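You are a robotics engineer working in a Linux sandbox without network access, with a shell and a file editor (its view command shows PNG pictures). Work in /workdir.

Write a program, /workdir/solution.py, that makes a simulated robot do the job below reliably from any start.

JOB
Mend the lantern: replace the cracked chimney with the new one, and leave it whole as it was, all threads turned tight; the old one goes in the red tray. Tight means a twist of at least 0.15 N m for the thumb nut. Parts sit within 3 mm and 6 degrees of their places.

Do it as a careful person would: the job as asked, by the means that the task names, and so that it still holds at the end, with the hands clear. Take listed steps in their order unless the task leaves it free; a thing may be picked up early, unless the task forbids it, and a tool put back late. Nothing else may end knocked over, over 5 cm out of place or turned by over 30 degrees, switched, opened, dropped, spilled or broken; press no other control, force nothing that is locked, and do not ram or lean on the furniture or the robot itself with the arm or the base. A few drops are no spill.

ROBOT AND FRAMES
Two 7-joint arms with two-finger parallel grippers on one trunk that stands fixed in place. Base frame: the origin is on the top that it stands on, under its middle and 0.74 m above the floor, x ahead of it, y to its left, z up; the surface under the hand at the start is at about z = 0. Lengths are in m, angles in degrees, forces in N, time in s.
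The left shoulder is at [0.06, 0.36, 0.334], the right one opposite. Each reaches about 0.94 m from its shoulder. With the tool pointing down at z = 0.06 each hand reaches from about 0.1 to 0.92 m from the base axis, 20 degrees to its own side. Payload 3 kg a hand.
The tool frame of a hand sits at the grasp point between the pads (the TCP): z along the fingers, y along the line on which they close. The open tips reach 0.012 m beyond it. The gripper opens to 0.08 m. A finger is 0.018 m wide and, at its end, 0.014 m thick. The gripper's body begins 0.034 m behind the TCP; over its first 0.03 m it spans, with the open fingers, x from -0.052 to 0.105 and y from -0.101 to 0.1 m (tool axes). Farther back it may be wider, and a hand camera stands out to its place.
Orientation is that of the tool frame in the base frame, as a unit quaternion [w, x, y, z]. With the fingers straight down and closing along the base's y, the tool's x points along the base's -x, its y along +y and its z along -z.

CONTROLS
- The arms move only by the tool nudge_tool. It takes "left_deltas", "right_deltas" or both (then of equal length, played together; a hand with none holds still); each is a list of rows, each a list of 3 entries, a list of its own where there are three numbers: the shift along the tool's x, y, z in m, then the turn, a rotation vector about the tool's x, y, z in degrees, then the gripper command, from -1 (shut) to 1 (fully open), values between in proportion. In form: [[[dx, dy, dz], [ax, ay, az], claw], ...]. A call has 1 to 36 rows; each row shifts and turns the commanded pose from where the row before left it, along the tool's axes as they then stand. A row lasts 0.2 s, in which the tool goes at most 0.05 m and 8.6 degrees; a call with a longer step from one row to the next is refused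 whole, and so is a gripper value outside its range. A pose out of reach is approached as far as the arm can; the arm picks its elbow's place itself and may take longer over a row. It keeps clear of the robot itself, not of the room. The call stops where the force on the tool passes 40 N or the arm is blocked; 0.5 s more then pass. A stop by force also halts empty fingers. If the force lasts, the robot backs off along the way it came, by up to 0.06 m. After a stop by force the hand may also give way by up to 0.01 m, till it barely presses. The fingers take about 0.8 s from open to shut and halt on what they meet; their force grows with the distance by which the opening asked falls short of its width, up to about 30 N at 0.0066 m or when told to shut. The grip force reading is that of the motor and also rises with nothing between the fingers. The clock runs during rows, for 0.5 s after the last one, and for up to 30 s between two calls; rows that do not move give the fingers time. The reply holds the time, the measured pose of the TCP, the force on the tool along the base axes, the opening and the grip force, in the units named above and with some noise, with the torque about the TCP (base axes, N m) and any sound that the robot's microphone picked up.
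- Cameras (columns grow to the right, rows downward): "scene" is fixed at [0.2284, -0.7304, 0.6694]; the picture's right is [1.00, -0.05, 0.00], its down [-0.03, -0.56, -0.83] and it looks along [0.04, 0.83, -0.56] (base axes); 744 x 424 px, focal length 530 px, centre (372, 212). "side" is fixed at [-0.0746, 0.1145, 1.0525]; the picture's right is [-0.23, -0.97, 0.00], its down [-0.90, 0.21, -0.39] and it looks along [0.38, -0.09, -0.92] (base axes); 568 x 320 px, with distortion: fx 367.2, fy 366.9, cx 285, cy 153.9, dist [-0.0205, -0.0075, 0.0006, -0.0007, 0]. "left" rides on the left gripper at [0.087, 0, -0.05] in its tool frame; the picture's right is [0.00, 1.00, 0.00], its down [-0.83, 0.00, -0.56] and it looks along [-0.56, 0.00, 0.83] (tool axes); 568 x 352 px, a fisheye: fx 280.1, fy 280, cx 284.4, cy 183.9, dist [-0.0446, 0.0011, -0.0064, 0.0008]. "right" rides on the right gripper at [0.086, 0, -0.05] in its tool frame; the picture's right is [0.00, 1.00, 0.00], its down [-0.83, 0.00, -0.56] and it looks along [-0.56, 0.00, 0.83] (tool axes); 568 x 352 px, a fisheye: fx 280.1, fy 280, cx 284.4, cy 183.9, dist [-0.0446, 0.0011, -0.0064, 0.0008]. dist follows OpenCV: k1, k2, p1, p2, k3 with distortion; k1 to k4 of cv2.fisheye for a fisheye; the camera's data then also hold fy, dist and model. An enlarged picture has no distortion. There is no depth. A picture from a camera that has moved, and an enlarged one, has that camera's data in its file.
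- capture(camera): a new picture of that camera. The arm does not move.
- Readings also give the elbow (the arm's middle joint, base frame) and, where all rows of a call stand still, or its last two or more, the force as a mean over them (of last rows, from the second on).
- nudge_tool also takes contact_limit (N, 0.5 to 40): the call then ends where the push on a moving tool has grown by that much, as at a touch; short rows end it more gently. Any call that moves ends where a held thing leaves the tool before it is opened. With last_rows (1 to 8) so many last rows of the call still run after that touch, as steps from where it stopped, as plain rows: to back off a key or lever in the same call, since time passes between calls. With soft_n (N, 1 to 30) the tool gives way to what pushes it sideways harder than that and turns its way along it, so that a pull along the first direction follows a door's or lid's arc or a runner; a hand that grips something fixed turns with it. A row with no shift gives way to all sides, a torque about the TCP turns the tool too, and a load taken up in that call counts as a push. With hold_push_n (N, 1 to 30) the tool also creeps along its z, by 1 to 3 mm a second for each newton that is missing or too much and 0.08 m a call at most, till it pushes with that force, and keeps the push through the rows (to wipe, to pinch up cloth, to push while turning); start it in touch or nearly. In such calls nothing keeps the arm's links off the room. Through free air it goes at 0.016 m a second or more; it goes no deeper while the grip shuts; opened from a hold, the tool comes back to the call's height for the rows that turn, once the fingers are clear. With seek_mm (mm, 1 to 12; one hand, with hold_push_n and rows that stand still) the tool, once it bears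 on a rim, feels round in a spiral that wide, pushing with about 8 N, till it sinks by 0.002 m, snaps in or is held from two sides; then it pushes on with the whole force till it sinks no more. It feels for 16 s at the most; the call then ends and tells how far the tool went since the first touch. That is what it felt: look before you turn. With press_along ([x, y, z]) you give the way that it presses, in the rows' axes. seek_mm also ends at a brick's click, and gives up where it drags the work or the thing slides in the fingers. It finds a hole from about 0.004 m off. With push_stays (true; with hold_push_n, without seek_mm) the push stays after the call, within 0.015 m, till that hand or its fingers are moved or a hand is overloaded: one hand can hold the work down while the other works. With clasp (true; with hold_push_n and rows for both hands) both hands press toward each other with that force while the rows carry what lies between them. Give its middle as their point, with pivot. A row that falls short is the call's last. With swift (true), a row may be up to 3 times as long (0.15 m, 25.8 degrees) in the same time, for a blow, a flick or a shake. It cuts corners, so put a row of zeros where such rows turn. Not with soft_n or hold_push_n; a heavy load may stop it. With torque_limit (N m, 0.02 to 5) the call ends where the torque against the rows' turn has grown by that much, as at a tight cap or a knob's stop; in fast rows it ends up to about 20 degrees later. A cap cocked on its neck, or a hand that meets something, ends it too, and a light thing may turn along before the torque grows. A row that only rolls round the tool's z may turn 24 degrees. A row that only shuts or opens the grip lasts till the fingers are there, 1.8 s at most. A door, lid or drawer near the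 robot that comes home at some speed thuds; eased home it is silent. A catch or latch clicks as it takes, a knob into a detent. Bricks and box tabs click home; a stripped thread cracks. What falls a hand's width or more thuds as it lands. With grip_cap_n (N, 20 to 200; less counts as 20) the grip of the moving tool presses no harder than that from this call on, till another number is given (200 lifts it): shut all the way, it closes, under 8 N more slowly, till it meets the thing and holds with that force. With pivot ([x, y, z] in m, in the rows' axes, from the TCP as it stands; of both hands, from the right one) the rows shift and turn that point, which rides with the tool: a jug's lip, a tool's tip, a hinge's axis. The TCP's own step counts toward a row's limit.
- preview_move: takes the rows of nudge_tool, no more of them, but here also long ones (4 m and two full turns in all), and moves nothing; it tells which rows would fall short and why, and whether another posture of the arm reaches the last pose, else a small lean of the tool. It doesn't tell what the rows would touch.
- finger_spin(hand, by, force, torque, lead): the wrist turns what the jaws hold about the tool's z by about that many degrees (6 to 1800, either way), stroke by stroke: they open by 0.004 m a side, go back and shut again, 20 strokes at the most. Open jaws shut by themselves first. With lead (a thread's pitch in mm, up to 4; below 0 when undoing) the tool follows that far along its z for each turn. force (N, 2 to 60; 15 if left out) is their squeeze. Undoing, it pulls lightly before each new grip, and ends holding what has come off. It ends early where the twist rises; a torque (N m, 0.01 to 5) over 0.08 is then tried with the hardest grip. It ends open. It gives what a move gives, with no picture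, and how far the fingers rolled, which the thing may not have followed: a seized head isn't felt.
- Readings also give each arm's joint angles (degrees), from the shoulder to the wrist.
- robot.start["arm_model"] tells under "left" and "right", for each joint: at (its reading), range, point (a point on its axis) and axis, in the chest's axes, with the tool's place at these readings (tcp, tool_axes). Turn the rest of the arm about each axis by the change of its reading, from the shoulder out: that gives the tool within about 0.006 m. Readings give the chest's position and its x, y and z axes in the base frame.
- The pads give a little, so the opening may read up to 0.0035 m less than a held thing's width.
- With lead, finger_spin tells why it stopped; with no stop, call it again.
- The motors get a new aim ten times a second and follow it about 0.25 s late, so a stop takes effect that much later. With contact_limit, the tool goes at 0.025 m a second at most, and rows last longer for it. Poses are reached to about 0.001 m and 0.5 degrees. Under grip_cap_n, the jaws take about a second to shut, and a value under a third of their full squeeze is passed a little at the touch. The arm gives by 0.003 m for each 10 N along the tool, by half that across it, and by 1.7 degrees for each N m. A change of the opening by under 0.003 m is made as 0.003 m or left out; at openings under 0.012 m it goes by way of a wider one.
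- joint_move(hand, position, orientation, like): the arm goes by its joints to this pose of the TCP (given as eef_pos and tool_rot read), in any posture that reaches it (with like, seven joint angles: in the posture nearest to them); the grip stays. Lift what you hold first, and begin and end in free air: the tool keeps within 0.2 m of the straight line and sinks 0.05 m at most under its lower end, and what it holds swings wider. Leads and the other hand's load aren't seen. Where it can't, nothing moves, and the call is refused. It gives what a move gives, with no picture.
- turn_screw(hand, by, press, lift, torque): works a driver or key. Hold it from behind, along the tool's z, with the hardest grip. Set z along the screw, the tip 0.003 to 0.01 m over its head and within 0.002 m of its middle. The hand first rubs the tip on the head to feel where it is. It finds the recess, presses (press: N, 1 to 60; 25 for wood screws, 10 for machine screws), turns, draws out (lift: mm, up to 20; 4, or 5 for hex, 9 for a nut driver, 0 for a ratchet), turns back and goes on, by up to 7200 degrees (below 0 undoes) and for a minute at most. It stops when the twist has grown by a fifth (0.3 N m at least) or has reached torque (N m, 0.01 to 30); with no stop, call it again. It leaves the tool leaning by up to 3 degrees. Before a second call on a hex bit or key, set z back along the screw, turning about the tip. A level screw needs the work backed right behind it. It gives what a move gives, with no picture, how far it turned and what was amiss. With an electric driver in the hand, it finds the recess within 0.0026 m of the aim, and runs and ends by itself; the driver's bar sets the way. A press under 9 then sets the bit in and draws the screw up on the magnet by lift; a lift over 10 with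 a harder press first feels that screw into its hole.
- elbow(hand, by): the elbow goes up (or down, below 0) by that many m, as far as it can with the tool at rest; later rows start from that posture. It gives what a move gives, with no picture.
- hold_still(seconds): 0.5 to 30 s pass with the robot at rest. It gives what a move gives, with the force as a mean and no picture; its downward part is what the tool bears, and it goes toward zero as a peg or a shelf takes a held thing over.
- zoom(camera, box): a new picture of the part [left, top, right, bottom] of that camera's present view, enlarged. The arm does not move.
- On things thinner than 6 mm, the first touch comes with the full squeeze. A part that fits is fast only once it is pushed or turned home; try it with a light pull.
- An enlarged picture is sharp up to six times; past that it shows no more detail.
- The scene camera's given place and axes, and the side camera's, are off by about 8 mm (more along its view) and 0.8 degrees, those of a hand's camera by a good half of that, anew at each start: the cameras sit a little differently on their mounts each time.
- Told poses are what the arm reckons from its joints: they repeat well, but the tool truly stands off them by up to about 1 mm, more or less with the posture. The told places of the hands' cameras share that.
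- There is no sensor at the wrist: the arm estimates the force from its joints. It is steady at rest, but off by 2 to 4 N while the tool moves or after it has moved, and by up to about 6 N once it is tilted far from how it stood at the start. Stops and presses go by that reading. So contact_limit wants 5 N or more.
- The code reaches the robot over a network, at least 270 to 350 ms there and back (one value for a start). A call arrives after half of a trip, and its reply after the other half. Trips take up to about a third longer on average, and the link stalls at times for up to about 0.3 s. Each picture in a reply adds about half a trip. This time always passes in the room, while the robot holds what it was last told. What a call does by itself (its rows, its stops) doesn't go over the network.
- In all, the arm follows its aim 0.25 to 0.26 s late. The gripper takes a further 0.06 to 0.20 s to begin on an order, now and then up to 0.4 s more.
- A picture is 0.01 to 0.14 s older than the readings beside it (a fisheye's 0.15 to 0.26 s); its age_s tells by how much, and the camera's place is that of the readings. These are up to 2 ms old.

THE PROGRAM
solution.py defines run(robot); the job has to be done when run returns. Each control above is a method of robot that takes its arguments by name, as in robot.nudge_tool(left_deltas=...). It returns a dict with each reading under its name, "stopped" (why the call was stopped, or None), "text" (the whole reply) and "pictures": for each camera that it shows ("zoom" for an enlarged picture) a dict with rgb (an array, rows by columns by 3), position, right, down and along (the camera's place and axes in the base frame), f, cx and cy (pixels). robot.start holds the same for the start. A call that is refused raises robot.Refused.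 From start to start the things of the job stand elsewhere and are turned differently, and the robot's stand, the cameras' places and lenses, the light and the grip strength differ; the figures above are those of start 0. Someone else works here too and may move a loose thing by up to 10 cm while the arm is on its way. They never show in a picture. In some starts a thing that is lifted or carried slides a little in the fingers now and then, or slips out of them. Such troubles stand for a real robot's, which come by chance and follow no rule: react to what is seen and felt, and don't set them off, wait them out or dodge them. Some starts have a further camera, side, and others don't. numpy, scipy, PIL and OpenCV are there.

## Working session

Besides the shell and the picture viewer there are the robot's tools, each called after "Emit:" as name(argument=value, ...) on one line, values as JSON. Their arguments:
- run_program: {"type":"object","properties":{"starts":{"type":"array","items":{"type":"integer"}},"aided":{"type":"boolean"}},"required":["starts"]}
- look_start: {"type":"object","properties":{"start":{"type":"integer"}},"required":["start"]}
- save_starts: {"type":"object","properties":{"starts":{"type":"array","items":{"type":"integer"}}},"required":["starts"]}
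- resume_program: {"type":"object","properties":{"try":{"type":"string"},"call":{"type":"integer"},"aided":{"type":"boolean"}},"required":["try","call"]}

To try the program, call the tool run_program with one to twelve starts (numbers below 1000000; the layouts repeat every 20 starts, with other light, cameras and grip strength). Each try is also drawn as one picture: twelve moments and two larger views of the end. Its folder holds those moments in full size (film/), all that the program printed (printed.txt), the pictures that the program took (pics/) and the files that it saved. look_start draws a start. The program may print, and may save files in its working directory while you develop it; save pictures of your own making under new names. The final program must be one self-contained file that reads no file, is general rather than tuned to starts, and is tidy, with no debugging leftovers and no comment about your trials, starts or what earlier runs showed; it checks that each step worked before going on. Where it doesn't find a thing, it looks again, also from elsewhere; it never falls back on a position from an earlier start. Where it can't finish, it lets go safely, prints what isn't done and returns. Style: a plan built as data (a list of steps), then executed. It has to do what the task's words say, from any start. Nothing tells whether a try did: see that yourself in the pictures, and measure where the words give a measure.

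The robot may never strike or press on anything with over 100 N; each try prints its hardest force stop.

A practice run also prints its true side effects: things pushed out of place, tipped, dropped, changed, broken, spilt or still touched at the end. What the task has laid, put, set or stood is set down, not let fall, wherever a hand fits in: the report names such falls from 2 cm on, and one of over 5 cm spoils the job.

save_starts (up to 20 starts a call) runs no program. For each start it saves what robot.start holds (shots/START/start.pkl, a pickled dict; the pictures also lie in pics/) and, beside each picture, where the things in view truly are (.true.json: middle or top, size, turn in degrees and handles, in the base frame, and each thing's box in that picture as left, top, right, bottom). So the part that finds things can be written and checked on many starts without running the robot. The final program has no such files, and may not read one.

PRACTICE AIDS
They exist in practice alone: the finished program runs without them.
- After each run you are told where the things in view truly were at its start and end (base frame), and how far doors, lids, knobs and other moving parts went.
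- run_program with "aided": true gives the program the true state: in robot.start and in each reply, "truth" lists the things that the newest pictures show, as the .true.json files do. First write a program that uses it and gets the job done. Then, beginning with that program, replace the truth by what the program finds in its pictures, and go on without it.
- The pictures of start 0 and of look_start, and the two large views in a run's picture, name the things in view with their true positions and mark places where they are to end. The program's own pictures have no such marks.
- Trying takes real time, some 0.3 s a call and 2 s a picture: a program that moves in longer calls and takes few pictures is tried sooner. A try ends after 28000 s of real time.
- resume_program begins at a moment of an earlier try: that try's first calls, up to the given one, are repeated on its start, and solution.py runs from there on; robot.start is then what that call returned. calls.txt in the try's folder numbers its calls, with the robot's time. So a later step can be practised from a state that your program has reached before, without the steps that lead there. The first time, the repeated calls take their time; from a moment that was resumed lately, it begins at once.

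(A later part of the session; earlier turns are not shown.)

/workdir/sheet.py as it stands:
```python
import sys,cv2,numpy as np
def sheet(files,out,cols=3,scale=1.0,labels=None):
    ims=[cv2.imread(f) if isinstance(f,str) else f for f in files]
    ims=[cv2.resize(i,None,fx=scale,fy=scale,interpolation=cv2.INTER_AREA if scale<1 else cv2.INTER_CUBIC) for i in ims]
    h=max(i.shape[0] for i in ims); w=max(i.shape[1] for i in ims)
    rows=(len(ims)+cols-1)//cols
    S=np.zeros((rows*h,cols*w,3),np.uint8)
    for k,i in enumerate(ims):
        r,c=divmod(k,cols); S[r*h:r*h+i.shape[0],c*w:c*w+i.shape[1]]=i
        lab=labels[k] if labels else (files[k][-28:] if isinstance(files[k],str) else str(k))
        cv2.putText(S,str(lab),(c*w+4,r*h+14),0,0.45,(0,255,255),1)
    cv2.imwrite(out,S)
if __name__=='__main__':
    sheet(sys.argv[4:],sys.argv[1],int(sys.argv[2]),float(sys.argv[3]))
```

```bash
cd /workdir && ls -la . src dev && cat src/a_geom.py src/b_view.py src/c_shapes.py
```

```text
.:
total 60
drwxr-xr-x  9 agent agent  4096 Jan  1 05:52 .
drwxr-xr-x 22 root  root   4096 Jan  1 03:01 ..
drwxr-xr-x  2 agent agent  4096 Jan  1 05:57 dev
drwxr-xr-x  2 agent agent  4096 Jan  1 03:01 pics
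drwxr-xr-x 31 agent agent  4096 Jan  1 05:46 runs
-rw-r--r--  1 agent agent   629 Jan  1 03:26 sh.py
-rw-r--r--  1 agent agent   793 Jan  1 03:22 sheet.py
drwxr-xr-x 22 agent agent  4096 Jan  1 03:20 shots
-rw-r--r--  1 agent agent 10886 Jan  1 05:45 solution.py
drwxr-xr-x  2 agent agent  4096 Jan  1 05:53 src
drwxr-xr-x  3 agent agent  4096 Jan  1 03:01 start0
-rw-r--r--  1 agent agent   558 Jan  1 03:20 tab.py
drwxr-xr-x  2 agent agent  4096 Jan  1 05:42 v

dev:
total 100
drwxr-xr-x 2 agent agent 4096 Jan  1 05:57 .
drwxr-xr-x 9 agent agent 4096 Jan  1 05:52 ..
-rw-r--r-- 1 agent agent 5452 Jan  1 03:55 base.py
-rw-r--r-- 1 agent agent 2497 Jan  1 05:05 common.py
-rw-r--r-- 1 agent agent 1052 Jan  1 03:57 e1.py
-rw-r--r-- 1 agent agent 1859 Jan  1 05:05 e2.py
-rw-r--r-- 1 agent agent 2062 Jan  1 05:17 e3.py
-rw-r--r-- 1 agent agent 1752 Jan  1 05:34 e4.py
-rw-r--r-- 1 agent agent 2937 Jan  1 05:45 e5.py
-rw-r--r-- 1 agent agent 2648 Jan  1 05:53 lib.py
-rw-r--r-- 1 agent agent  244 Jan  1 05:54 m1.pkl
-rw-r--r-- 1 agent agent 4384 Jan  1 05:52 mounts.pkl
-rw-r--r-- 1 agent agent  824 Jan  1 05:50 pk.py
-rw-r--r-- 1 agent agent 1838 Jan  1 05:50 stats.py
-rw-r--r-- 1 agent agent  621 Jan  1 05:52 t2.py
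-rw-r--r-- 1 agent agent  712 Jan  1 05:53 t3.py
-rw-r--r-- 1 agent agent 1106 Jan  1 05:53 t4.py
-rw-r--r-- 1 agent agent  821 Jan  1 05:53 t5.py
-rw-r--r-- 1 agent agent  970 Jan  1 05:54 t6.py
-rw-r--r-- 1 agent agent 1546 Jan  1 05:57 t7.py
-rw-r--r-- 1 agent agent  812 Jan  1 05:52 t_cal.py
-rw-r--r-- 1 agent agent  841 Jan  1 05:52 t_nut.py
-rw-r--r-- 1 agent agent  841 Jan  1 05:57 t_scan.py

src:
total 32
drwxr-xr-x 2 agent agent 4096 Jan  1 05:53 .
drwxr-xr-x 9 agent agent 4096 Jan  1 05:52 ..
-rw-r--r-- 1 agent agent 1120 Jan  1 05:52 a_geom.py
-rw-r--r-- 1 agent agent 3694 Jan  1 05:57 b_view.py
-rw-r--r-- 1 agent agent 5296 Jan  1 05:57 c_shapes.py
-rw-r--r-- 1 agent agent 7649 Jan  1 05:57 d_fit.py
import itertools
from collections import namedtuple

import cv2
import numpy as np
from scipy import ndimage
from scipy.spatial.transform import Rotation

MM = 0.001
UP = np.array([0.0, 0.0, 1.0])


# ---------------------------------------------------------------- geometry
# A pose is [x, y, z, yaw, pitch, roll] (m, degrees) of the middle of a part's underside.

def pose_at(xy, z, yaw=0.0):
    return np.array([xy[0], xy[1], z, yaw, 0.0, 0.0])


def axes_of(pose):
    return Rotation.from_euler("ZYX", pose[3:], degrees=True).as_matrix()


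def placed(pose, points):
    return np.asarray(points) @ axes_of(pose).T + pose[:3]


def at(xy, z):
    return np.array([xy[0], xy[1], z], float)


def heading(angle):
    return np.array([np.cos(np.radians(angle)), np.sin(np.radians(angle)), 0.0])


def bearing(vector):
    return np.degrees(np.arctan2(vector[1], vector[0]))


def wrapped(angle, period=360.0):
    return (angle + period / 2) % period - period / 2


def apart(a, b):
    return np.hypot(a[0] - b[0], a[1] - b[1])


def ramp(value, low, high):
    return np.clip((value - low) / (high - low), 0.0, 1.0)


# ---------------------------------------------------------------- pictures

class View:
    """A picture with its camera. mount corrects the told camera: shift (m) and turn (degrees)."""

    def __init__(self, picture, mount=np.zeros(6)):
        self.picture = picture
        self.set_mount(mount)
        self.log = np.log(picture["rgb"].astype(np.float32) + 12)
        red, green, blue = cv2.split(self.log)
        self.tones = cv2.merge([(red + green + blue) / 3, 1.2 * (red - green), 0.8 * (green - blue)])
        self.size = np.array(red.shape[::-1])

    def set_mount(self, mount):
        told = np.column_stack([self.picture[key] for key in ("right", "down", "along")])
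        self.eye = self.picture["position"] + told @ mount[:3]
        self.axes = told @ Rotation.from_rotvec(mount[3:], degrees=True).as_matrix()

    def project(self, points):
        cam = self.picture
        x, y, z = np.moveaxis((points - self.eye) @ self.axes, -1, 0)
        k = cam.get("dist")
        if cam.get("model") == "fisheye":
            r = np.hypot(x, y) + 1e-9
            t = np.minimum(np.arctan2(r, z), 1.4)
            bend = t * (1 + k[0] * t**2 + k[1] * t**4 + k[2] * t**6 + k[3] * t**8) / r
            x, y = x * bend, y * bend
        else:
            x, y = x / np.maximum(z, 1e-3), y / np.maximum(z, 1e-3)
            if k is not None:
                r2 = np.minimum(x * x + y * y, 2.0)
                bend = 1 + k[0] * r2 + k[1] * r2**2 + k[4] * r2**3
                x, y = x * bend, y * bend
        return np.stack([cam["f"] * x + cam["cx"], cam.get("fy", cam["f"]) * y + cam["cy"]], -1)

    def shows(self, pixels, margin=2.0):
        return np.all((pixels > margin) & (pixels < self.size - 1 - margin), axis=-1)

    def scale(self, point):
        """Pixels to the metre at a point."""
        side = np.cross(point - self.eye, self.axes[:, 1])
        ends = self.project(np.array([point, point + MM * side / np.linalg.norm(side)]))
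        return np.linalg.norm(ends[1] - ends[0]) / MM

    def smooth(self, sigma):
        return cv2.GaussianBlur(self.tones, (0, 0), sigma)

    def grain(self, sigma):
        """Edge directions as (cos 2a, sin 2a), fading where there is no edge."""
        tones = self.smooth(sigma)
        gx, gy = (cv2.Sobel(tones, cv2.CV_32F, *d, scale=sigma / 8) for d in ((1, 0), (0, 1)))
        xx, yy, xy = (gx * gx).sum(-1), (gy * gy).sum(-1), (gx * gy).sum(-1)
        return cv2.merge([xx - yy, 2 * xy]) / (xx + yy + 0.04**2)[..., None]

    def colour(self, name):
        """How well each pixel fits the named colour, from 0 to 1."""
        red, green, blue = cv2.split(cv2.GaussianBlur(self.log, (0, 0), 0.7))
        warm, yellow = red - green, green - blue
        if name == "green":
            return ramp(-warm, -0.02, 0.1) * ramp(yellow, 0.05, 0.13)
        if name == "red":
            return ramp(warm - yellow, 0.1, 0.3) * ramp(warm, 0.3, 0.45)
        if name == "wood":
            return (ramp(warm, 0.06, 0.13) * ramp(yellow, 0.22, 0.3) * ramp(warm - yellow, 0.1, 0.0)
                    * ramp(yellow, 0.85, 0.7) * ramp(green, 3.9, 4.2))
        if name == "not wood":
            return 1 - self.colour("wood")
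        if name == "dark":
            return ramp(red, 4.85, 4.55) * ramp(warm, 0.2, 0.08)
        if name == "brass":
            return ramp(yellow, 0.55, 0.72)
        around = cv2.medianBlur(np.ascontiguousarray(self.picture["rgb"][..., 2]), 21)
        return ramp(blue - np.log(around + np.float32(12)), 0.04, 0.25)


def sample(image, pixels):
    """Reads an image at a 2-d array of pixel positions."""
    return cv2.remap(image, pixels.astype(np.float32), None, cv2.INTER_LINEAR)


# ---------------------------------------------------------------- outlines of the parts
# A shape takes the camera's place in the part's frame and gives edge points with their directions.

PLATE = (0.072, 0.035, 0.004)   # the hood's plate: half length, half width, thickness
STUD_X = 0.056                  # from the lantern's middle to each stud
NUT_R, NUT_H = 0.012, 0.014
GLASS_R, GLASS_H, RIM_R = 0.0276, 0.123, 0.0015
# Heights in the whole lantern.
GLASS_Z, COLLAR_Z, HOOD_Z, NUT_Z, STUD_Z = 0.018, 0.028, 0.142, 0.146, 0.153


def joined(*curves):
    return np.vstack([c[0] for c in curves]), np.vstack([c[1] for c in curves])


def kept(curve, keep):
    return curve[0][keep], curve[1][keep]


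def line(start, end, count):
    start, end = np.array(start, float), np.array(end, float)
    return np.linspace(start, end, count), np.tile((end - start) / np.linalg.norm(end - start), (count, 1))


def circle(radius, z, count, x=0.0):
    a = (np.arange(count) + 0.5) * 2 * np.pi / count
    return (np.column_stack([x + radius * np.cos(a), radius * np.sin(a), np.full(count, z)]),
            np.column_stack([-np.sin(a), np.cos(a), np.zeros(count)]))


def near_half(curve, eye):
    """The part of a circle on a round body that faces the camera."""
    points = curve[0]
    return kept(curve, ((points - points.mean(0)) * (eye - points))[:, :2].sum(1) > 0)


def rod(curve, radius, eye):
    """The two borders of a round rod that runs along the curve."""
    points, tangents = curve
    across = np.cross(tangents, points - eye)
    across *= radius / (np.linalg.norm(across, axis=1, keepdims=True) + 1e-12)
    return joined((points + across, tangents), (points - across, tangents))


def slab(half_x, half_y, low, high, eye, corner, pitch):
    """A flat box's border: its lower edge where the side faces the camera, else its upper edge."""
    sides = []
    for axis, sign in itertools.product((0, 1), (1, -1)):
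        out, run = ((half_x, half_y), (half_y, half_x))[axis]
        z = low if sign * eye[axis] > out else high
        ends = [np.r_[np.roll([sign * out, s * (run - corner)], axis), z] for s in (-1, 1)]
        sides.append(line(*ends, int(2 * run / pitch)))
    return joined(*sides)


def plate_shape(eye):
    return slab(PLATE[0], PLATE[1], 0.0, PLATE[2], eye, 2 * MM, 2 * MM)


def hood_shape(eye):
    return joined(plate_shape(eye), circle(0.0192, 0.0345, 36), near_half(circle(0.027, PLATE[2], 36), eye))


def plate_end_shape(eye):
    """The end of the plate around one stud, seen from the nut's seat."""
    shift = np.array([STUD_X, 0.0, PLATE[2]])
    points, tangents = plate_shape(eye + shift)
    return kept((points - shift, tangents), points[:, 0] > 0.03)


def stud_shape(eye):
    """A stud's tip and shank, from the nut's seat up."""
    return joined(circle(0.002, STUD_Z - NUT_Z, 24), rod(line(1 * MM * UP, 5 * MM * UP, 10), 0.003, eye))


def foot_shape(eye):
    curves = [slab(0.075, 0.0497, 0.002, 0.016, eye, 8 * MM, 4 * MM),
              circle(0.0365, COLLAR_Z, 60), circle(0.0328, COLLAR_Z, 60)]
    for x in (-STUD_X, STUD_X):
        curves += [circle(0.002, STUD_Z, 12, x), rod(line([x, 0, 0.144], [x, 0, 0.151], 7), 0.003, eye),
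                   rod(line([x, 0, 0.11], [x, 0, 0.14], 7), 0.0055, eye)]
    return joined(*curves)


def nut_shape(eye):
    return joined(circle(0.01047, NUT_H, 96), near_half(circle(NUT_R, NUT_H - 1.2 * MM, 96), eye),
                  rod(line(3 * MM * UP, 12 * MM * UP, 12), NUT_R + 0.1 * MM, eye))


def top_rim_shape(eye):
    return rod(circle(GLASS_R, GLASS_H - RIM_R, 72), RIM_R, eye)


def bottom_rim_shape(eye):
    return rod(circle(GLASS_R, RIM_R, 72), RIM_R, eye)


def tray_shape(eye):
    return slab(0.084, 0.084, 0.003, 0.03, eye, 15 * MM, 4 * MM)


# A patch is a flat area of one colour: its height on the part and its signed distance from the border.
Patch = namedtuple("Patch", "colour z distance margin")
Kind = namedtuple("Kind", "name shape patches period cell")


def box_patch(colour, z, half_x, half_y):
    return Patch(colour, z, lambda u, v: np.maximum(abs(u) - half_x, abs(v) - half_y), 0.016)


def ring_patch(colour, z, radius, half_width, margin):
    return Patch(colour, z, lambda u, v: abs(np.hypot(u, v) - radius) - half_width, margin)


# period: the turn after which the thing looks the same (0 if round); cell: the grain of its edge search.
LANTERN = Kind("lantern", hood_shape, [box_patch("green", 0.004, *PLATE[:2]),
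                                       box_patch("not wood", 0.01 - HOOD_Z, 0.075, 0.05)], 180, 2 * MM)
HOOD = Kind("hood", hood_shape, [box_patch("green", 0.004, *PLATE[:2])], 180, 2 * MM)
FOOT = Kind("lantern's foot", foot_shape, [box_patch("dark", 0.012, 0.075, 0.05),
                                           box_patch("not wood", 0.012, 0.075, 0.05)], 180, 2 * MM)
CHIMNEY = Kind("chimney", top_rim_shape, [ring_patch("pale", GLASS_H - RIM_R, GLASS_R, 0.002, 0.008)] * 2
               + [ring_patch("pale", RIM_R, GLASS_R, 0.002, 0.008)], 0, 1.2 * MM)
NUT = Kind("thumb nut", nut_shape, [ring_patch("not wood", 0.007, 0.0, 0.013, 0.012),
                                    ring_patch("brass", 0.007, 0.0, 0.013, 0.012)], 0, 0.8 * MM)
TRAY = Kind("red tray", tray_shape, [box_patch("red", 0.02, 0.085, 0.085)], 90, 3 * MM)
```

```bash
cd /workdir && cat src/d_fit.py dev/lib.py dev/pk.py
```

```text
# ---------------------------------------------------------------- fitting outlines

Match = namedtuple("Match", "view points pixels normals weights scale")
Fit = namedtuple("Fit", "pose quality matches")


def outline_in(view, shape, pose):
    """The shape's outline as this camera sees it: points on the part, their pixels and normals."""
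    points, tangents = shape((view.eye - pose[:3]) @ axes_of(pose))
    pixels = view.project(placed(pose, points))
    along = view.project(placed(pose, points + 0.1 * MM * tangents)) - pixels
    along /= np.linalg.norm(along, axis=1, keepdims=True) + 1e-12
    return points, pixels, along[:, ::-1] * [1, -1]


def search(view, shape, pose, cell, reach, rise=0.0, turn=0.0):
    """The pose within reach (sideways), rise and turn of the given one that best follows the edges."""
    def steps(span, step):
        count = int(round(span / step))
        return np.arange(-count, count + 1) * step

    grain = view.grain(max(1.0, 0.5 * cell * view.scale(pose[:3])))
    shifts = np.array(list(itertools.product(steps(reach, cell), steps(reach, cell), steps(rise, cell))))
    best_score, best_pose = -np.inf, pose
    for yaw in steps(turn, np.degrees(cell / 0.07)):
        turned = pose + [0, 0, 0, yaw, 0, 0]
        points, _, normals = outline_in(view, shape, turned)
        nx, ny = normals[::2].T
        seen = sample(grain, view.project(placed(turned, points[::2]) + shifts[:, None]))
        scores = (seen[..., 0] * (nx * nx - ny * ny) + seen[..., 1] * 2 * nx * ny).mean(1)
        if scores.max() > best_score:
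            best_score, best_pose = scores.max(), turned + np.r_[shifts[scores.argmax()], 0, 0, 0]
    return best_pose


def match_edges(view, shape, pose, reach):
    """Pairs each point of the outline with the clearest edge within reach of it."""
    points, pixels, normals = outline_in(view, shape, pose)
    scale = view.scale(placed(pose, points.mean(0)))
    step = max(reach * scale / 5, 0.6)
    offsets = np.arange(-7, 8) * step
    tones = sample(view.smooth(max(0.8, step)), pixels[:, None] + offsets[:, None] * normals[:, None])
    edge = np.linalg.norm(tones[:, 2:] - tones[:, :-2], axis=-1)
    before, here, after = edge[:, :-2], edge[:, 1:-1], edge[:, 2:]
    merit = here * ((here >= before) & (here > after)) * np.exp(-0.5 * (np.arange(-5, 6) / 3.0) ** 2)
    pick = np.arange(len(points)), merit.argmax(1)
    fine = 0.5 * (before[pick] - after[pick]) / np.minimum(before[pick] - 2 * here[pick] + after[pick], -1e-6)
    found = pixels + ((pick[1] - 5 + np.clip(fine, -1, 1)) * step)[:, None] * normals
    weights = ramp(here[pick], 0.02, 0.12) * (merit[pick] > 0) * view.shows(pixels, 7 * step)
    return Match(view, points, found, normals, weights, scale)


def misfits(matches, pose):
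    """How far (m) each matched edge lies from the outline."""
    return np.concatenate([((m.view.project(placed(pose, m.points)) - m.pixels) * m.normals).sum(1) / m.scale
                           for m in matches])


def least_squares(residuals, weights, guess, prior, spread, tolerances):
    """Robust Gauss-Newton; each unknown is held to its prior by its spread, or fixed if that is 0."""
    free = np.flatnonzero(spread)
    x = np.array(guess, float)
    for tolerance in tolerances:
        r = residuals(x)
        slopes = np.column_stack([(residuals(x + 1e-3 * spread * (np.arange(len(x)) == i)) - r) / 1e-3 for i in free])
        w = weights / (1 + (r / tolerance) ** 2) ** 2 / max(2 * tolerance, 0.4 * MM) ** 2
        normal = slopes.T @ (slopes * w[:, None]) + np.eye(len(free))
        x[free] -= spread[free] * np.linalg.solve(normal, slopes.T @ (w * r) + (x - prior)[free] / spread[free])
    return x


def quality_of(matches, pose, tolerance):
    """The share of the outline that lies on an edge, for the direction in which it is least."""
    shares = []
    for m in matches:
        on_edge = m.weights * (np.abs(misfits([m], pose)) < max(tolerance, 0.8 / m.scale))
        counted = m.normals * np.where(m.view.shows(m.pixels), 1.0, 0.5)[:, None]
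        ratio = np.linalg.solve(counted.T @ counted, m.normals.T @ (m.normals * on_edge[:, None]))
        shares.append(np.linalg.eigvals(ratio).real.min())
    return min(shares)


def fit(views, shape, pose, spread, reaches, prior=None):
    """Draws the shape's outline onto the edges of the views, looking less far each round."""
    prior = pose if prior is None else prior
    for reach in reaches:
        matches = [match_edges(view, shape, pose, reach) for view in views]
        pose = least_squares(lambda p: misfits(matches, p), np.concatenate([m.weights for m in matches]),
                             pose, prior, np.asarray(spread, float), [0.8 * reach, 0.5 * reach, 0.5 * reach])
    return Fit(pose, quality_of(matches, pose, 0.5 * reaches[-1]), matches)


def fit_mount(matches, pose, mount):
    """The camera's true place on the hand, from several views of a part that stood still."""
    def residuals(x):
        for m in matches:
            m.view.set_mount(x[6:])
        return misfits(matches, x[:6])

    spread = np.array([0.05, 0.05, 0.7 * MM, 10, 0.15, 0.15, 6 * MM, 6 * MM, 6 * MM, 0.7, 0.7, 0.7])
    weights = np.concatenate([m.weights for m in matches])
    x = least_squares(residuals, weights, np.r_[pose, mount], np.r_[pose, np.zeros(6)], spread,
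                      np.array([20, 5, 2, 1, 0.5, 0.4, 0.4, 0.4]) * MM)
    residuals(x)
    return x[:6], x[6:]


# ---------------------------------------------------------------- searching by colour

def flattened(view, image, xs, ys, z):
    """The image as it falls on the level plane at height z; 0 where the picture ends."""
    points = np.stack(np.broadcast_arrays(xs[:, None], ys[None], z), -1)
    pixels = view.project(points)
    return sample(image, pixels) * view.shows(pixels)


def stencil(patch, yaw, cell):
    """Weights that give 1 on the patch's colour with none of it around, and 0 on an even area."""
    span = np.arange(-int(0.145 / cell), int(0.145 / cell) + 1) * cell
    c, s, _ = heading(yaw)
    distance = patch.distance(c * span[:, None] + s * span, c * span - s * span[:, None])
    inside = ramp(distance, cell / 2, -cell / 2)
    around = (distance > cell) * (distance < patch.margin)
    return (inside / inside.sum() - around / around.sum()).astype(np.float32)


def scan(views, kind, z, middle, reach, count=3):
    """The likeliest poses of a kind of thing that stands at height z within reach of the middle."""
    cell = 2.5 * MM
    xs, ys = (np.arange(c - r - 0.1, c + r + 0.1, cell) for c, r in zip(middle[:2], np.broadcast_to(reach, 2)))
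    yaws = np.arange(0, max(kind.period, 1), 10)
    stencils = [[stencil(patch, yaw, cell) for patch in kind.patches] for yaw in yaws]
    scores = []
    for view in views:
        flats = [flattened(view, view.colour(p.colour), xs, ys, z + p.z) for p in kind.patches]
        scores.append([np.mean([cv2.filter2D(f, -1, s, borderType=cv2.BORDER_CONSTANT)
                                for f, s in zip(flats, turned)], 0) for turned in stencils])
    scores = np.clip(scores, 0, None)
    if len(views) > 1:
        scores = ndimage.maximum_filter(scores, (1, 1, 7, 7)) + 0.2 * scores
    scores = scores.mean(0)
    border = int(0.1 / cell)
    open_to = np.pad(np.ones((len(xs) - 2 * border, len(ys) - 2 * border), bool), border)
    found = []
    for _ in range(count):
        k, i, j = np.unravel_index((scores * open_to).argmax(), scores.shape)
        found.append((pose_at((xs[i], ys[j]), z, yaws[k]), scores[k, i, j]))
        open_to &= np.hypot(xs[:, None] - xs[i], ys - ys[j]) > 0.05
    return found
import sys; sys.path.insert(0,'/workdir/dev')
from pk import *
import os,time
for _f in sorted(glob.glob('/workdir/src/[a-e]_*.py')): exec(open(_f).read())
np.set_printoptions(precision=3,suppress=True,linewidth=200)
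def draw(view,shape=None,pose=None,matches=(),up=1):
    im=cv2.resize(bgr(view.picture),None,fx=up,fy=up,interpolation=cv2.INTER_CUBIC)
    q=lambda u:tuple(int(v) for v in np.round(((np.clip(u,-5000,5000)+0.5)*up-0.5)*16))
    if shape:
        for u in outline_in(view,shape,pose)[1]: cv2.circle(im,q(u),12,(255,0,255),-1,cv2.LINE_AA,4)
    for m in matches:
        if m.view is view:
            for u,w in zip(m.pixels,m.weights):
                if w>0.2: cv2.circle(im,q(u),8,(255,255,0),-1,cv2.LINE_AA,4)
    return im
def mm(p): return np.r_[np.array(p[:3])*1000,p[3:]].round(2)
from scipy.optimize import least_squares as _ls
def fit_dims(groups,make,dims,spread,reaches,rounds=3):
    """groups: (views,pose); make(dims)->shape. Poses are held to their priors by spread."""
    dims=np.array(dims,float); spread=np.array(spread,float); free=np.flatnonzero(spread); poses=[g[1].copy() for g in groups]
    for _ in range(rounds):
        fits=[fit(g[0],make(dims),p,spread,reaches,g[1]) for g,p in zip(groups,poses)]; poses=[f.pose for f in fits]
        H=np.zeros((len(dims),)*2); b=np.zeros(len(dims))
        for f,g in zip(fits,groups):
            def res(dm,p):
                out=[]
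                for m in f.matches:
                    pts=make(dm)((m.view.eye-f.pose[:3])@axes_of(f.pose))[0]
                    if len(pts)!=len(m.points): pts=m.points
                    else:
                        base=make(dims)((m.view.eye-f.pose[:3])@axes_of(f.pose))[0]; pts=m.points+(pts-base) if len(base)==len(pts) else m.points
                    out.append(m._replace(points=pts))
                return misfits(out,p)
            r=res(dims,f.pose); w=np.concatenate([m.weights for m in f.matches])/(1+(r/(0.5*reaches[-1]))**2)**2/(0.4e-3)**2
            A=np.column_stack([(res(dims+1e-6*np.eye(len(dims))[i],f.pose)-r)/1e-6 for i in range(len(dims))])
            B=np.column_stack([(res(dims,f.pose+1e-3*spread*np.eye(6)[i])-r)/1e-3 for i in free])
            BB=B.T@(B*w[:,None])+np.eye(len(free)); AB=A.T@(B*w[:,None]); gb=B.T@(w*r)+(f.pose-g[1])[free]/spread[free]
            H+=A.T@(A*w[:,None])-AB@np.linalg.solve(BB,AB.T); b+=A.T@(w*r)-AB@np.linalg.solve(BB,gb)
        dims-=np.linalg.solve(H+np.eye(len(dims))/0.002**2,b); print('dims',(dims*1000).round(2),'q',np.mean([f.quality for f in fits]).round(2),'dz',np.mean([f.pose[2]-g[1][2] for f,g in zip(fits,groups)])*1000)
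    return dims,fits
import pickle,glob,cv2,numpy as np,sys
sys.path.insert(0,'/workdir')
from sheet import sheet
def load(f): return pickle.load(open(f,'rb'))
def bgr(p): return np.ascontiguousarray(p['rgb'][...,::-1])
if __name__=='__main__':
    fs=sys.argv[3:]
    sheet([bgr(load(f)['pic']) for f in fs],'/workdir/v/a.png',int(sys.argv[1]),float(sys.argv[2]),[f[5:-4] for f in fs])
import json
def truths(s):
    T={}
    for f in sorted(glob.glob(f'/workdir/shots/{s%20}/pics/*.true.json')):
        for t in json.load(open(f))['things']:
            if 'centre' in t: T[t['name']]=t
    return T
def alltruth(d):
    T=truths(int(d.split('start')[1].strip('/')))
    for f in sorted(glob.glob(d+'/*.pkl'))[:12]:
        for t in load(f).get('truth') or []:
            if 'centre' in t and t['name'] not in T: T[t['name']]=t
    return T
```

```bash
cd /workdir && cat dev/base.py dev/common.py dev/e5.py
```

```text
import numpy as np, cv2, pickle, os
from scipy.spatial.transform import Rotation as Rot
np.set_printoptions(precision=4,suppress=True,linewidth=200)
def down(yaw):
    return Rot.from_euler('z',yaw,degrees=True).as_matrix()@np.diag([-1.,1,-1])
def q2R(q): return Rot.from_quat([q[1],q[2],q[3],q[0]]).as_matrix()
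def R2q(R):
    x,y,z,w=Rot.from_matrix(R).as_quat(); return [w,x,y,z]
def yaw_of(R): return np.degrees(np.arctan2(-R[1,0],-R[0,0]))
class Bot:
    def __init__(s,robot):
        s.r=robot; s.last=robot.start; s.grip={h:float(np.clip(robot.start[h+'_finger_gap']/0.04-1,-1,1)) for h in('left','right')}; s.n=0; s.cmd={h:s.pose(h) for h in('left','right')}
    def up(s,r):
        if 'left_eef_pos' in r: s.last=r
        return r
    def pose(s,h): return np.array(s.last[h+'_eef_pos']),q2R(s.last[h+'_tool_rot'])
    def show(s,h,tag=''):
        r=s.last; p,R=s.pose(h)
        print(f"{tag:10s} t={r['t']} {h} p={p} yaw={yaw_of(R):.1f} z={R[:2,2]} F={r[h+'_ft_force']} T={r[h+'_wrist_torque']} gap={r[h+'_finger_gap']} gf={r[h+'_finger_force']} stop={str(r['stopped'])[:70]}",{k:v for k,v in r.items() if not k.startswith(('left_','right_','chest','head','truth','pict','text','stopped','arm_m')) and k!='t' and 'allow' not in k} or '')
    def rows(s,h,p1,R1,step=0.04,turn=7,grip=None,frm=None):
        p0,R0=frm or s.cmd[h]; g=s.grip[h] if grip is None else grip
        rv=Rot.from_matrix(R0.T@R1).as_rotvec(degrees=True)
        n=max(1,int(np.ceil(max(np.linalg.norm(p1-p0)/step,np.linalg.norm(rv)/turn))))
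        out=[];R=R0;p=p0
        for i in range(1,n+1):
            d=np.round(R.T@(p0+(p1-p0)*i/n-p),4); a=np.round(Rot.from_matrix(R.T@R0@Rot.from_rotvec(rv*i/n,degrees=True).as_matrix()).as_rotvec(degrees=True),1)
            out.append([d.tolist(),a.tolist(),round(g,2)]); p=p+R@d; R=R@Rot.from_rotvec(a,degrees=True).as_matrix()
        return out
    def play(s,h,rows,**k):
        for i in range(0,len(rows),36):
            r=s.up(s.r.nudge_tool(**{h+'_deltas':rows[i:i+36]},**k))
            s.grip[h]=rows[i:i+36][-1][2]
            p,R=s.cmd[h]
            for d,a,_ in rows[i:i+36]: p=p+R@np.array(d); R=R@Rot.from_rotvec(a,degrees=True).as_matrix()
            s.cmd[h]=(p,R)
            if r['stopped'] or 'hold_push_n' in k or 'soft_n' in k:
                pm,Rm=s.pose(h); s.cmd[h]=(np.array([p[0],p[1],pm[2]]) if 'soft_n' not in k and 'seek_mm' not in k else pm,down(yaw_of(Rm)) if abs(yaw_of(Rm)-yaw_of(R))>1 else R)
            if r['stopped']: break
        return r
    def go(s,h,p,R=None,step=0.04,turn=7,grip=None,tag='go',**k):
        if R is None: R=s.cmd[h][1]
        elif np.isscalar(R): R=down(R)
        r=s.play(h,s.rows(h,np.array(p,float),R,step,turn,grip),**k); s.show(h,tag); return r
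    def spin(s,h,**k):
        r=s.up(s.r.finger_spin(hand=h,**k)); p,R=s.pose(h); s.cmd[h]=(p,down(yaw_of(R))); s.grip[h]=r[h+'_finger_gap']/0.04-1; s.show(h,f'spin {k}'); return r
    def jaw(s,h,gap,**k):
        r=s.play(h,[[[0,0,0],[0,0,0],float(np.clip(gap/0.04-1,-1,1))]],**k); s.show(h,'jaw'); return r
    def keep(s,r,name):
        pic=list(r['pictures'].values())[0]
        pickle.dump(dict(pic=pic,state={k:v for k,v in s.last.items() if k!='pictures'},truth=r.get('truth')),open(f'{name}.pkl','wb')); return pic
    def cap(s,cam,name=None):
        s.n+=1; return s.keep(s.r.capture(camera=cam),name or f'c{s.n:03d}')
    def zoom(s,cam,box,name=None):
        s.n+=1; return s.keep(s.r.zoom(camera=cam,box=[int(v) for v in box]),name or f'c{s.n:03d}')
def project(c,P):
    P=np.asarray(P,float)-c['position']; x,y,z=P@c['right'],P@c['down'],P@c['along']
    if c.get('model')=='fisheye':
        r=np.hypot(x,y)+1e-12; t=np.arctan2(r,z); k=c['dist']; d=t*(1+k[0]*t**2+k[1]*t**4+k[2]*t**6+k[3]*t**8)
        return np.stack([c['f']*d*x/r+c['cx'],c['fy']*d*y/r+c['cy']],-1)
    return np.stack([c['f']*x/z+c['cx'],c.get('fy',c['f'])*y/z+c['cy']],-1)
def things(r,name): return [t for t in r['truth'] if t['name']==name and 'centre' in t]
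def truth(r):
    for t in r['truth']:
        if 'yaw' in t and 'centre' in t and any(k in t['name'] for k in ('nut','chimney','foot','hood')): print('      ',t['name'],t['centre'],t['yaw'],t['tilt'],t['foot_top_z'])

def zoom_at(b,cam,P,half,name=None):
    if cam in('left','right'):
        p,R=b.pose(cam); c=dict(b.r.start['pictures'][cam]); p0=np.array(b.r.start[cam+'_eef_pos']); R0=q2R(b.r.start[cam+'_tool_rot'])
        D=R@R0.T; c['position']=p+D@(c['position']-p0)
        for k in('right','down','along'): c[k]=D@c[k]
    else: c=b.r.start['pictures'][cam]
    u=project(c,P); H,W=c['rgb'].shape[:2]
    u=np.clip(u,[half,half],[W-half,H-half])
    return b.zoom(cam,[u[0]-half,u[1]-half,u[0]+half,u[1]+half],name)

def brief(r,names=('thumb nut','lantern foot')):
    print('        ',' | '.join(f"{t['name'][-5:]} {t['centre']} y{t['yaw']} t{t['tilt']}" for t in r['truth'] if t['name'] in names and 'centre' in t))

def short(b,h,tag=''):
    r=b.last; p,R=b.pose(h)
    print(f"{tag} t={r['t']} p={p} yaw={yaw_of(R):.1f} cmd={yaw_of(b.cmd[h][1]):.1f} F={r[h+'_ft_force']} Tz={r[h+'_wrist_torque'][2]} gap={r[h+'_finger_gap']} gf={r[h+'_finger_force']} {str(r['stopped'] or '')[:60]}",' | '.join(f"{t['name'][-4:]} {t['centre']} y{t['yaw']}"+(f" TILT{t['tilt']}" if t['tilt'] else '') for t in r.get('truth',[]) if t['name'] in ('thumb nut','lantern foot') and 'centre' in t and np.hypot(*(np.array(t['centre'])-p)[:2])<0.08))
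Z=[0,0,0]; O=-0.25; C=-1
HOME={'left':[0.35,0.42,0.42],'right':[0.35,-0.42,0.42]}
def wrap(a): return (a+180)%360-180
def goy(b,h,p,yaw,**k):
    cur=getattr(b,'yaw',{}).get(h,yaw_of(b.cmd[h][1]))
    if abs(yaw-cur)>170:
        b.go(h,(b.cmd[h][0]+np.array(p))/2,(cur+yaw)/2)
    r=b.go(h,p,float(yaw),**k); b.yaw={**getattr(b,'yaw',{}),h:yaw}; return r
def strokes(b,h,n,sgn):
    for i in range(0,n,3):
        rows=[]
        for k in range(i,min(n,i+3)):
            lead=(0.0002,0.0003)[k%2]*sgn
            rows+=[[Z,Z,C],[[0,0,lead],[0,0,22.5*sgn],C]]+[[Z,[0,0,22.5*sgn],C]]*3+[[Z,Z,O]]+[[Z,[0,0,-22.5*sgn],O]]*4
        b.play(h,rows); short(b,h,f'strokes {k+1}')
def lant(r):
    t=things(r,'lantern foot')[0]; return np.array(t['centre']),t['yaw']
def unit(a): return np.array([np.cos(np.radians(a)),np.sin(np.radians(a)),0])
def at(P,z): return np.array([P[0],P[1],z])
O=-0.2
def nearest(b,h,name='thumb nut'):
    return min(things(b.last,name),key=lambda t:np.hypot(*(np.array(t['centre'])-b.cmd[h][0])[:2]))
def stroke(sg):
    P=lambda g:[[Z,Z,g]]
    return P(C)+[[[0,0,0.0002*sg],[0,0,18*sg],C]]+[[Z,[0,0,18*sg],C]]*4+P(C)*2+P(O)+[[Z,[0,0,-22.5*sg],O]]*4+P(O)*2
def strokes(b,h,n,sg,psi):
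    for i in range(0,n,2):
        b.play(h,stroke(sg)*2); short(b,h,f'strokes {i+2}')
        c=nearest(b,h)['centre']; goy(b,h,at(c,c[2]+0.008),psi+45*sg)
def resumed(robot,start):
    b=Bot(robot); s=pickle.load(open(f'/workdir/shots/{start}/start.pkl','rb')); b.s0=s; return b
def zoom_at(b,cam,P,half,name=None):
    s=getattr(b,'s0',None) or b.r.start
    if cam in('left','right'):
        p,R=b.pose(cam); c=dict(s['pictures'][cam]); p0=np.array(s[cam+'_eef_pos']); R0=q2R(s[cam+'_tool_rot'])
        D=R@R0.T; c['position']=p+D@(c['position']-p0)
        for k in('right','down','along'): c[k]=D@c[k]
    else: c=s['pictures'][cam]
    u=project(c,P); H,W=c['rgb'].shape[:2]
    u=np.clip(u,[half,half],[W-half,H-half])
    return b.zoom(cam,[u[0]-half,u[1]-half,u[0]+half,u[1]+half],name)
def tell(b,h,tag,names=('lantern foot','lantern hood')):
    r=b.last; p,R=b.pose(h)
    print(f"{tag} t={r['t']} p={p} yaw={yaw_of(R):.1f} F={r[h+'_ft_force']} T={r[h+'_wrist_torque']} gap={r[h+'_finger_gap']} gf={r[h+'_finger_force']} {str(r['stopped'] or '')[:60]}",{k:v for k,v in r.items() if 'sound' in k or 'heard' in k} or '')
    print('        ',' | '.join(f"{t['name']} {t['centre']} y{t['yaw']} t{t['tilt']}" for t in r.get('truth',[]) if t['name'] in names and 'centre' in t))
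HOME={'left':[0.40,0.40,0.45],'right':[0.40,-0.40,0.45]}; HY={'left':-90,'right':90}
NAMES=('lantern foot','new chimney','red tray','spares tray','lantern leaflet')
def run(robot):
    b=Bot(robot); b.show=lambda *a:0
    seen={}
    def watch(r):
        for t in r.get('truth',[]):
            if t['name'] in NAMES and 'centre' in t:
                c=np.array(t['centre']); o=seen.get(t['name'])
                if o is not None and np.linalg.norm(c-o[0])>0.004 and not (t['name']=='new chimney' and b.grip.get('held')): print('MOVED',r.get('t'),t['name'],o,c,t['yaw'],t['tilt'],b.pose('left')[0],b.pose('right')[0])
                seen[t['name']]=(c,t['yaw'])
    up=b.up
    def up2(r): r=up(r); watch(r); return r
    b.up=up2; watch(robot.start)
    def G(h,p,yaw,**k):
        r=goy(b,h,p,yaw,**k); e=b.pose(h)[0]-p
        if np.linalg.norm(e)>0.002 or r['stopped'] or abs(wrap(yaw_of(b.pose(h)[1])-yaw))>1: print('SHORT',h,p,yaw,e,yaw_of(b.pose(h)[1]),r['stopped'],[k for k in r if 'reach' in k])
        return r
    for h in HOME: G(h,at(b.pose(h)[0],0.45),0); G(h,np.array(HOME[h]),HY[h])
    for c in robot.start['pictures']: b.cap(c,'survey_'+c)
    L=lambda:seen['lantern foot']
    for h,sg in(('right',1),('left',-1)):
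        psi=lambda:L()[1]%180-(180 if sg<0 else 0)
        G(h,at(L()[0],0.40),HY[h],grip=-0.2); b.cap(h,f'{h}_high')
        for i,(yaw,z,sh) in enumerate(((0,0.29,0),(90,0.29,0),(180,0.29,0),(90,0.36,0.05),(45,0.27,-0.0))):
            G(h,at(L()[0]+sh*unit(sg*yaw+90),z),sg*yaw); zoom_at(b,h,at(L()[0],0.146),105,f'{h}_cal{i}')
        N=lambda:L()[0]+0.056*unit(psi())
        G(h,at(N(),0.27),psi()-45)
        G(h,at(N(),0.185),psi()-45,step=0.02); zoom_at(b,h,at(N(),0.155),70,f'{h}_hov0')
        G(h,at(N(),0.185),psi()+45); zoom_at(b,h,at(N(),0.155),70,f'{h}_hov1')
        G(h,at(N(),0.163),psi()+45,step=0.006,contact_limit=8); zoom_at(b,h,at(N(),0.155),60,f'{h}_nut1')
        G(h,at(N(),0.163),psi()-45); zoom_at(b,h,at(N(),0.155),60,f'{h}_nut0'); b.cap(h,f'{h}_nutfull')
        G(h,at(N(),0.40),psi()-45); G(h,np.array(HOME[h]),HY[h])
    K=lambda:seen['new chimney'][0]
    h='left' if K()[1]>0 else 'right'; y=HY[h]*(1 if abs(K()[1])<0.1 else -0.3)
    G(h,at(K(),0.40),y,grip=1); G(h,at(K(),0.28),y); b.cap(h,'chim_high')
    G(h,at(K(),0.18),y); zoom_at(b,h,at(K(),0.10),105,'chim_low'); P=K().copy()
    G(h,at(P,0.114),y,step=0.01,contact_limit=8); b.jaw(h,0,grip_cap_n=25); b.grip['held']=1; tell(b,h,'grip',('new chimney',))
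    for z in(0.14,0.2,0.3): G(h,at(P,z),y,step=0.02); tell(b,h,'lift',('new chimney',))
    b.cap(h,'chim_held')
    Q=P+0.12*unit(np.degrees(np.arctan2(*(L()[0]-P)[1::-1])))
    G(h,at(Q,0.36),y); tell(b,h,'carry',('new chimney',)); G(h,at(P,0.3),y); G(h,at(P,0.135),y); tell(b,h,'back',('new chimney',))
    b.go(h,at(P,0.10),step=0.003,contact_limit=5); b.jaw(h,0.08); G(h,at(P,0.3),y); tell(b,h,'end',('new chimney',))
    b.cap(h,'chim_after')
```

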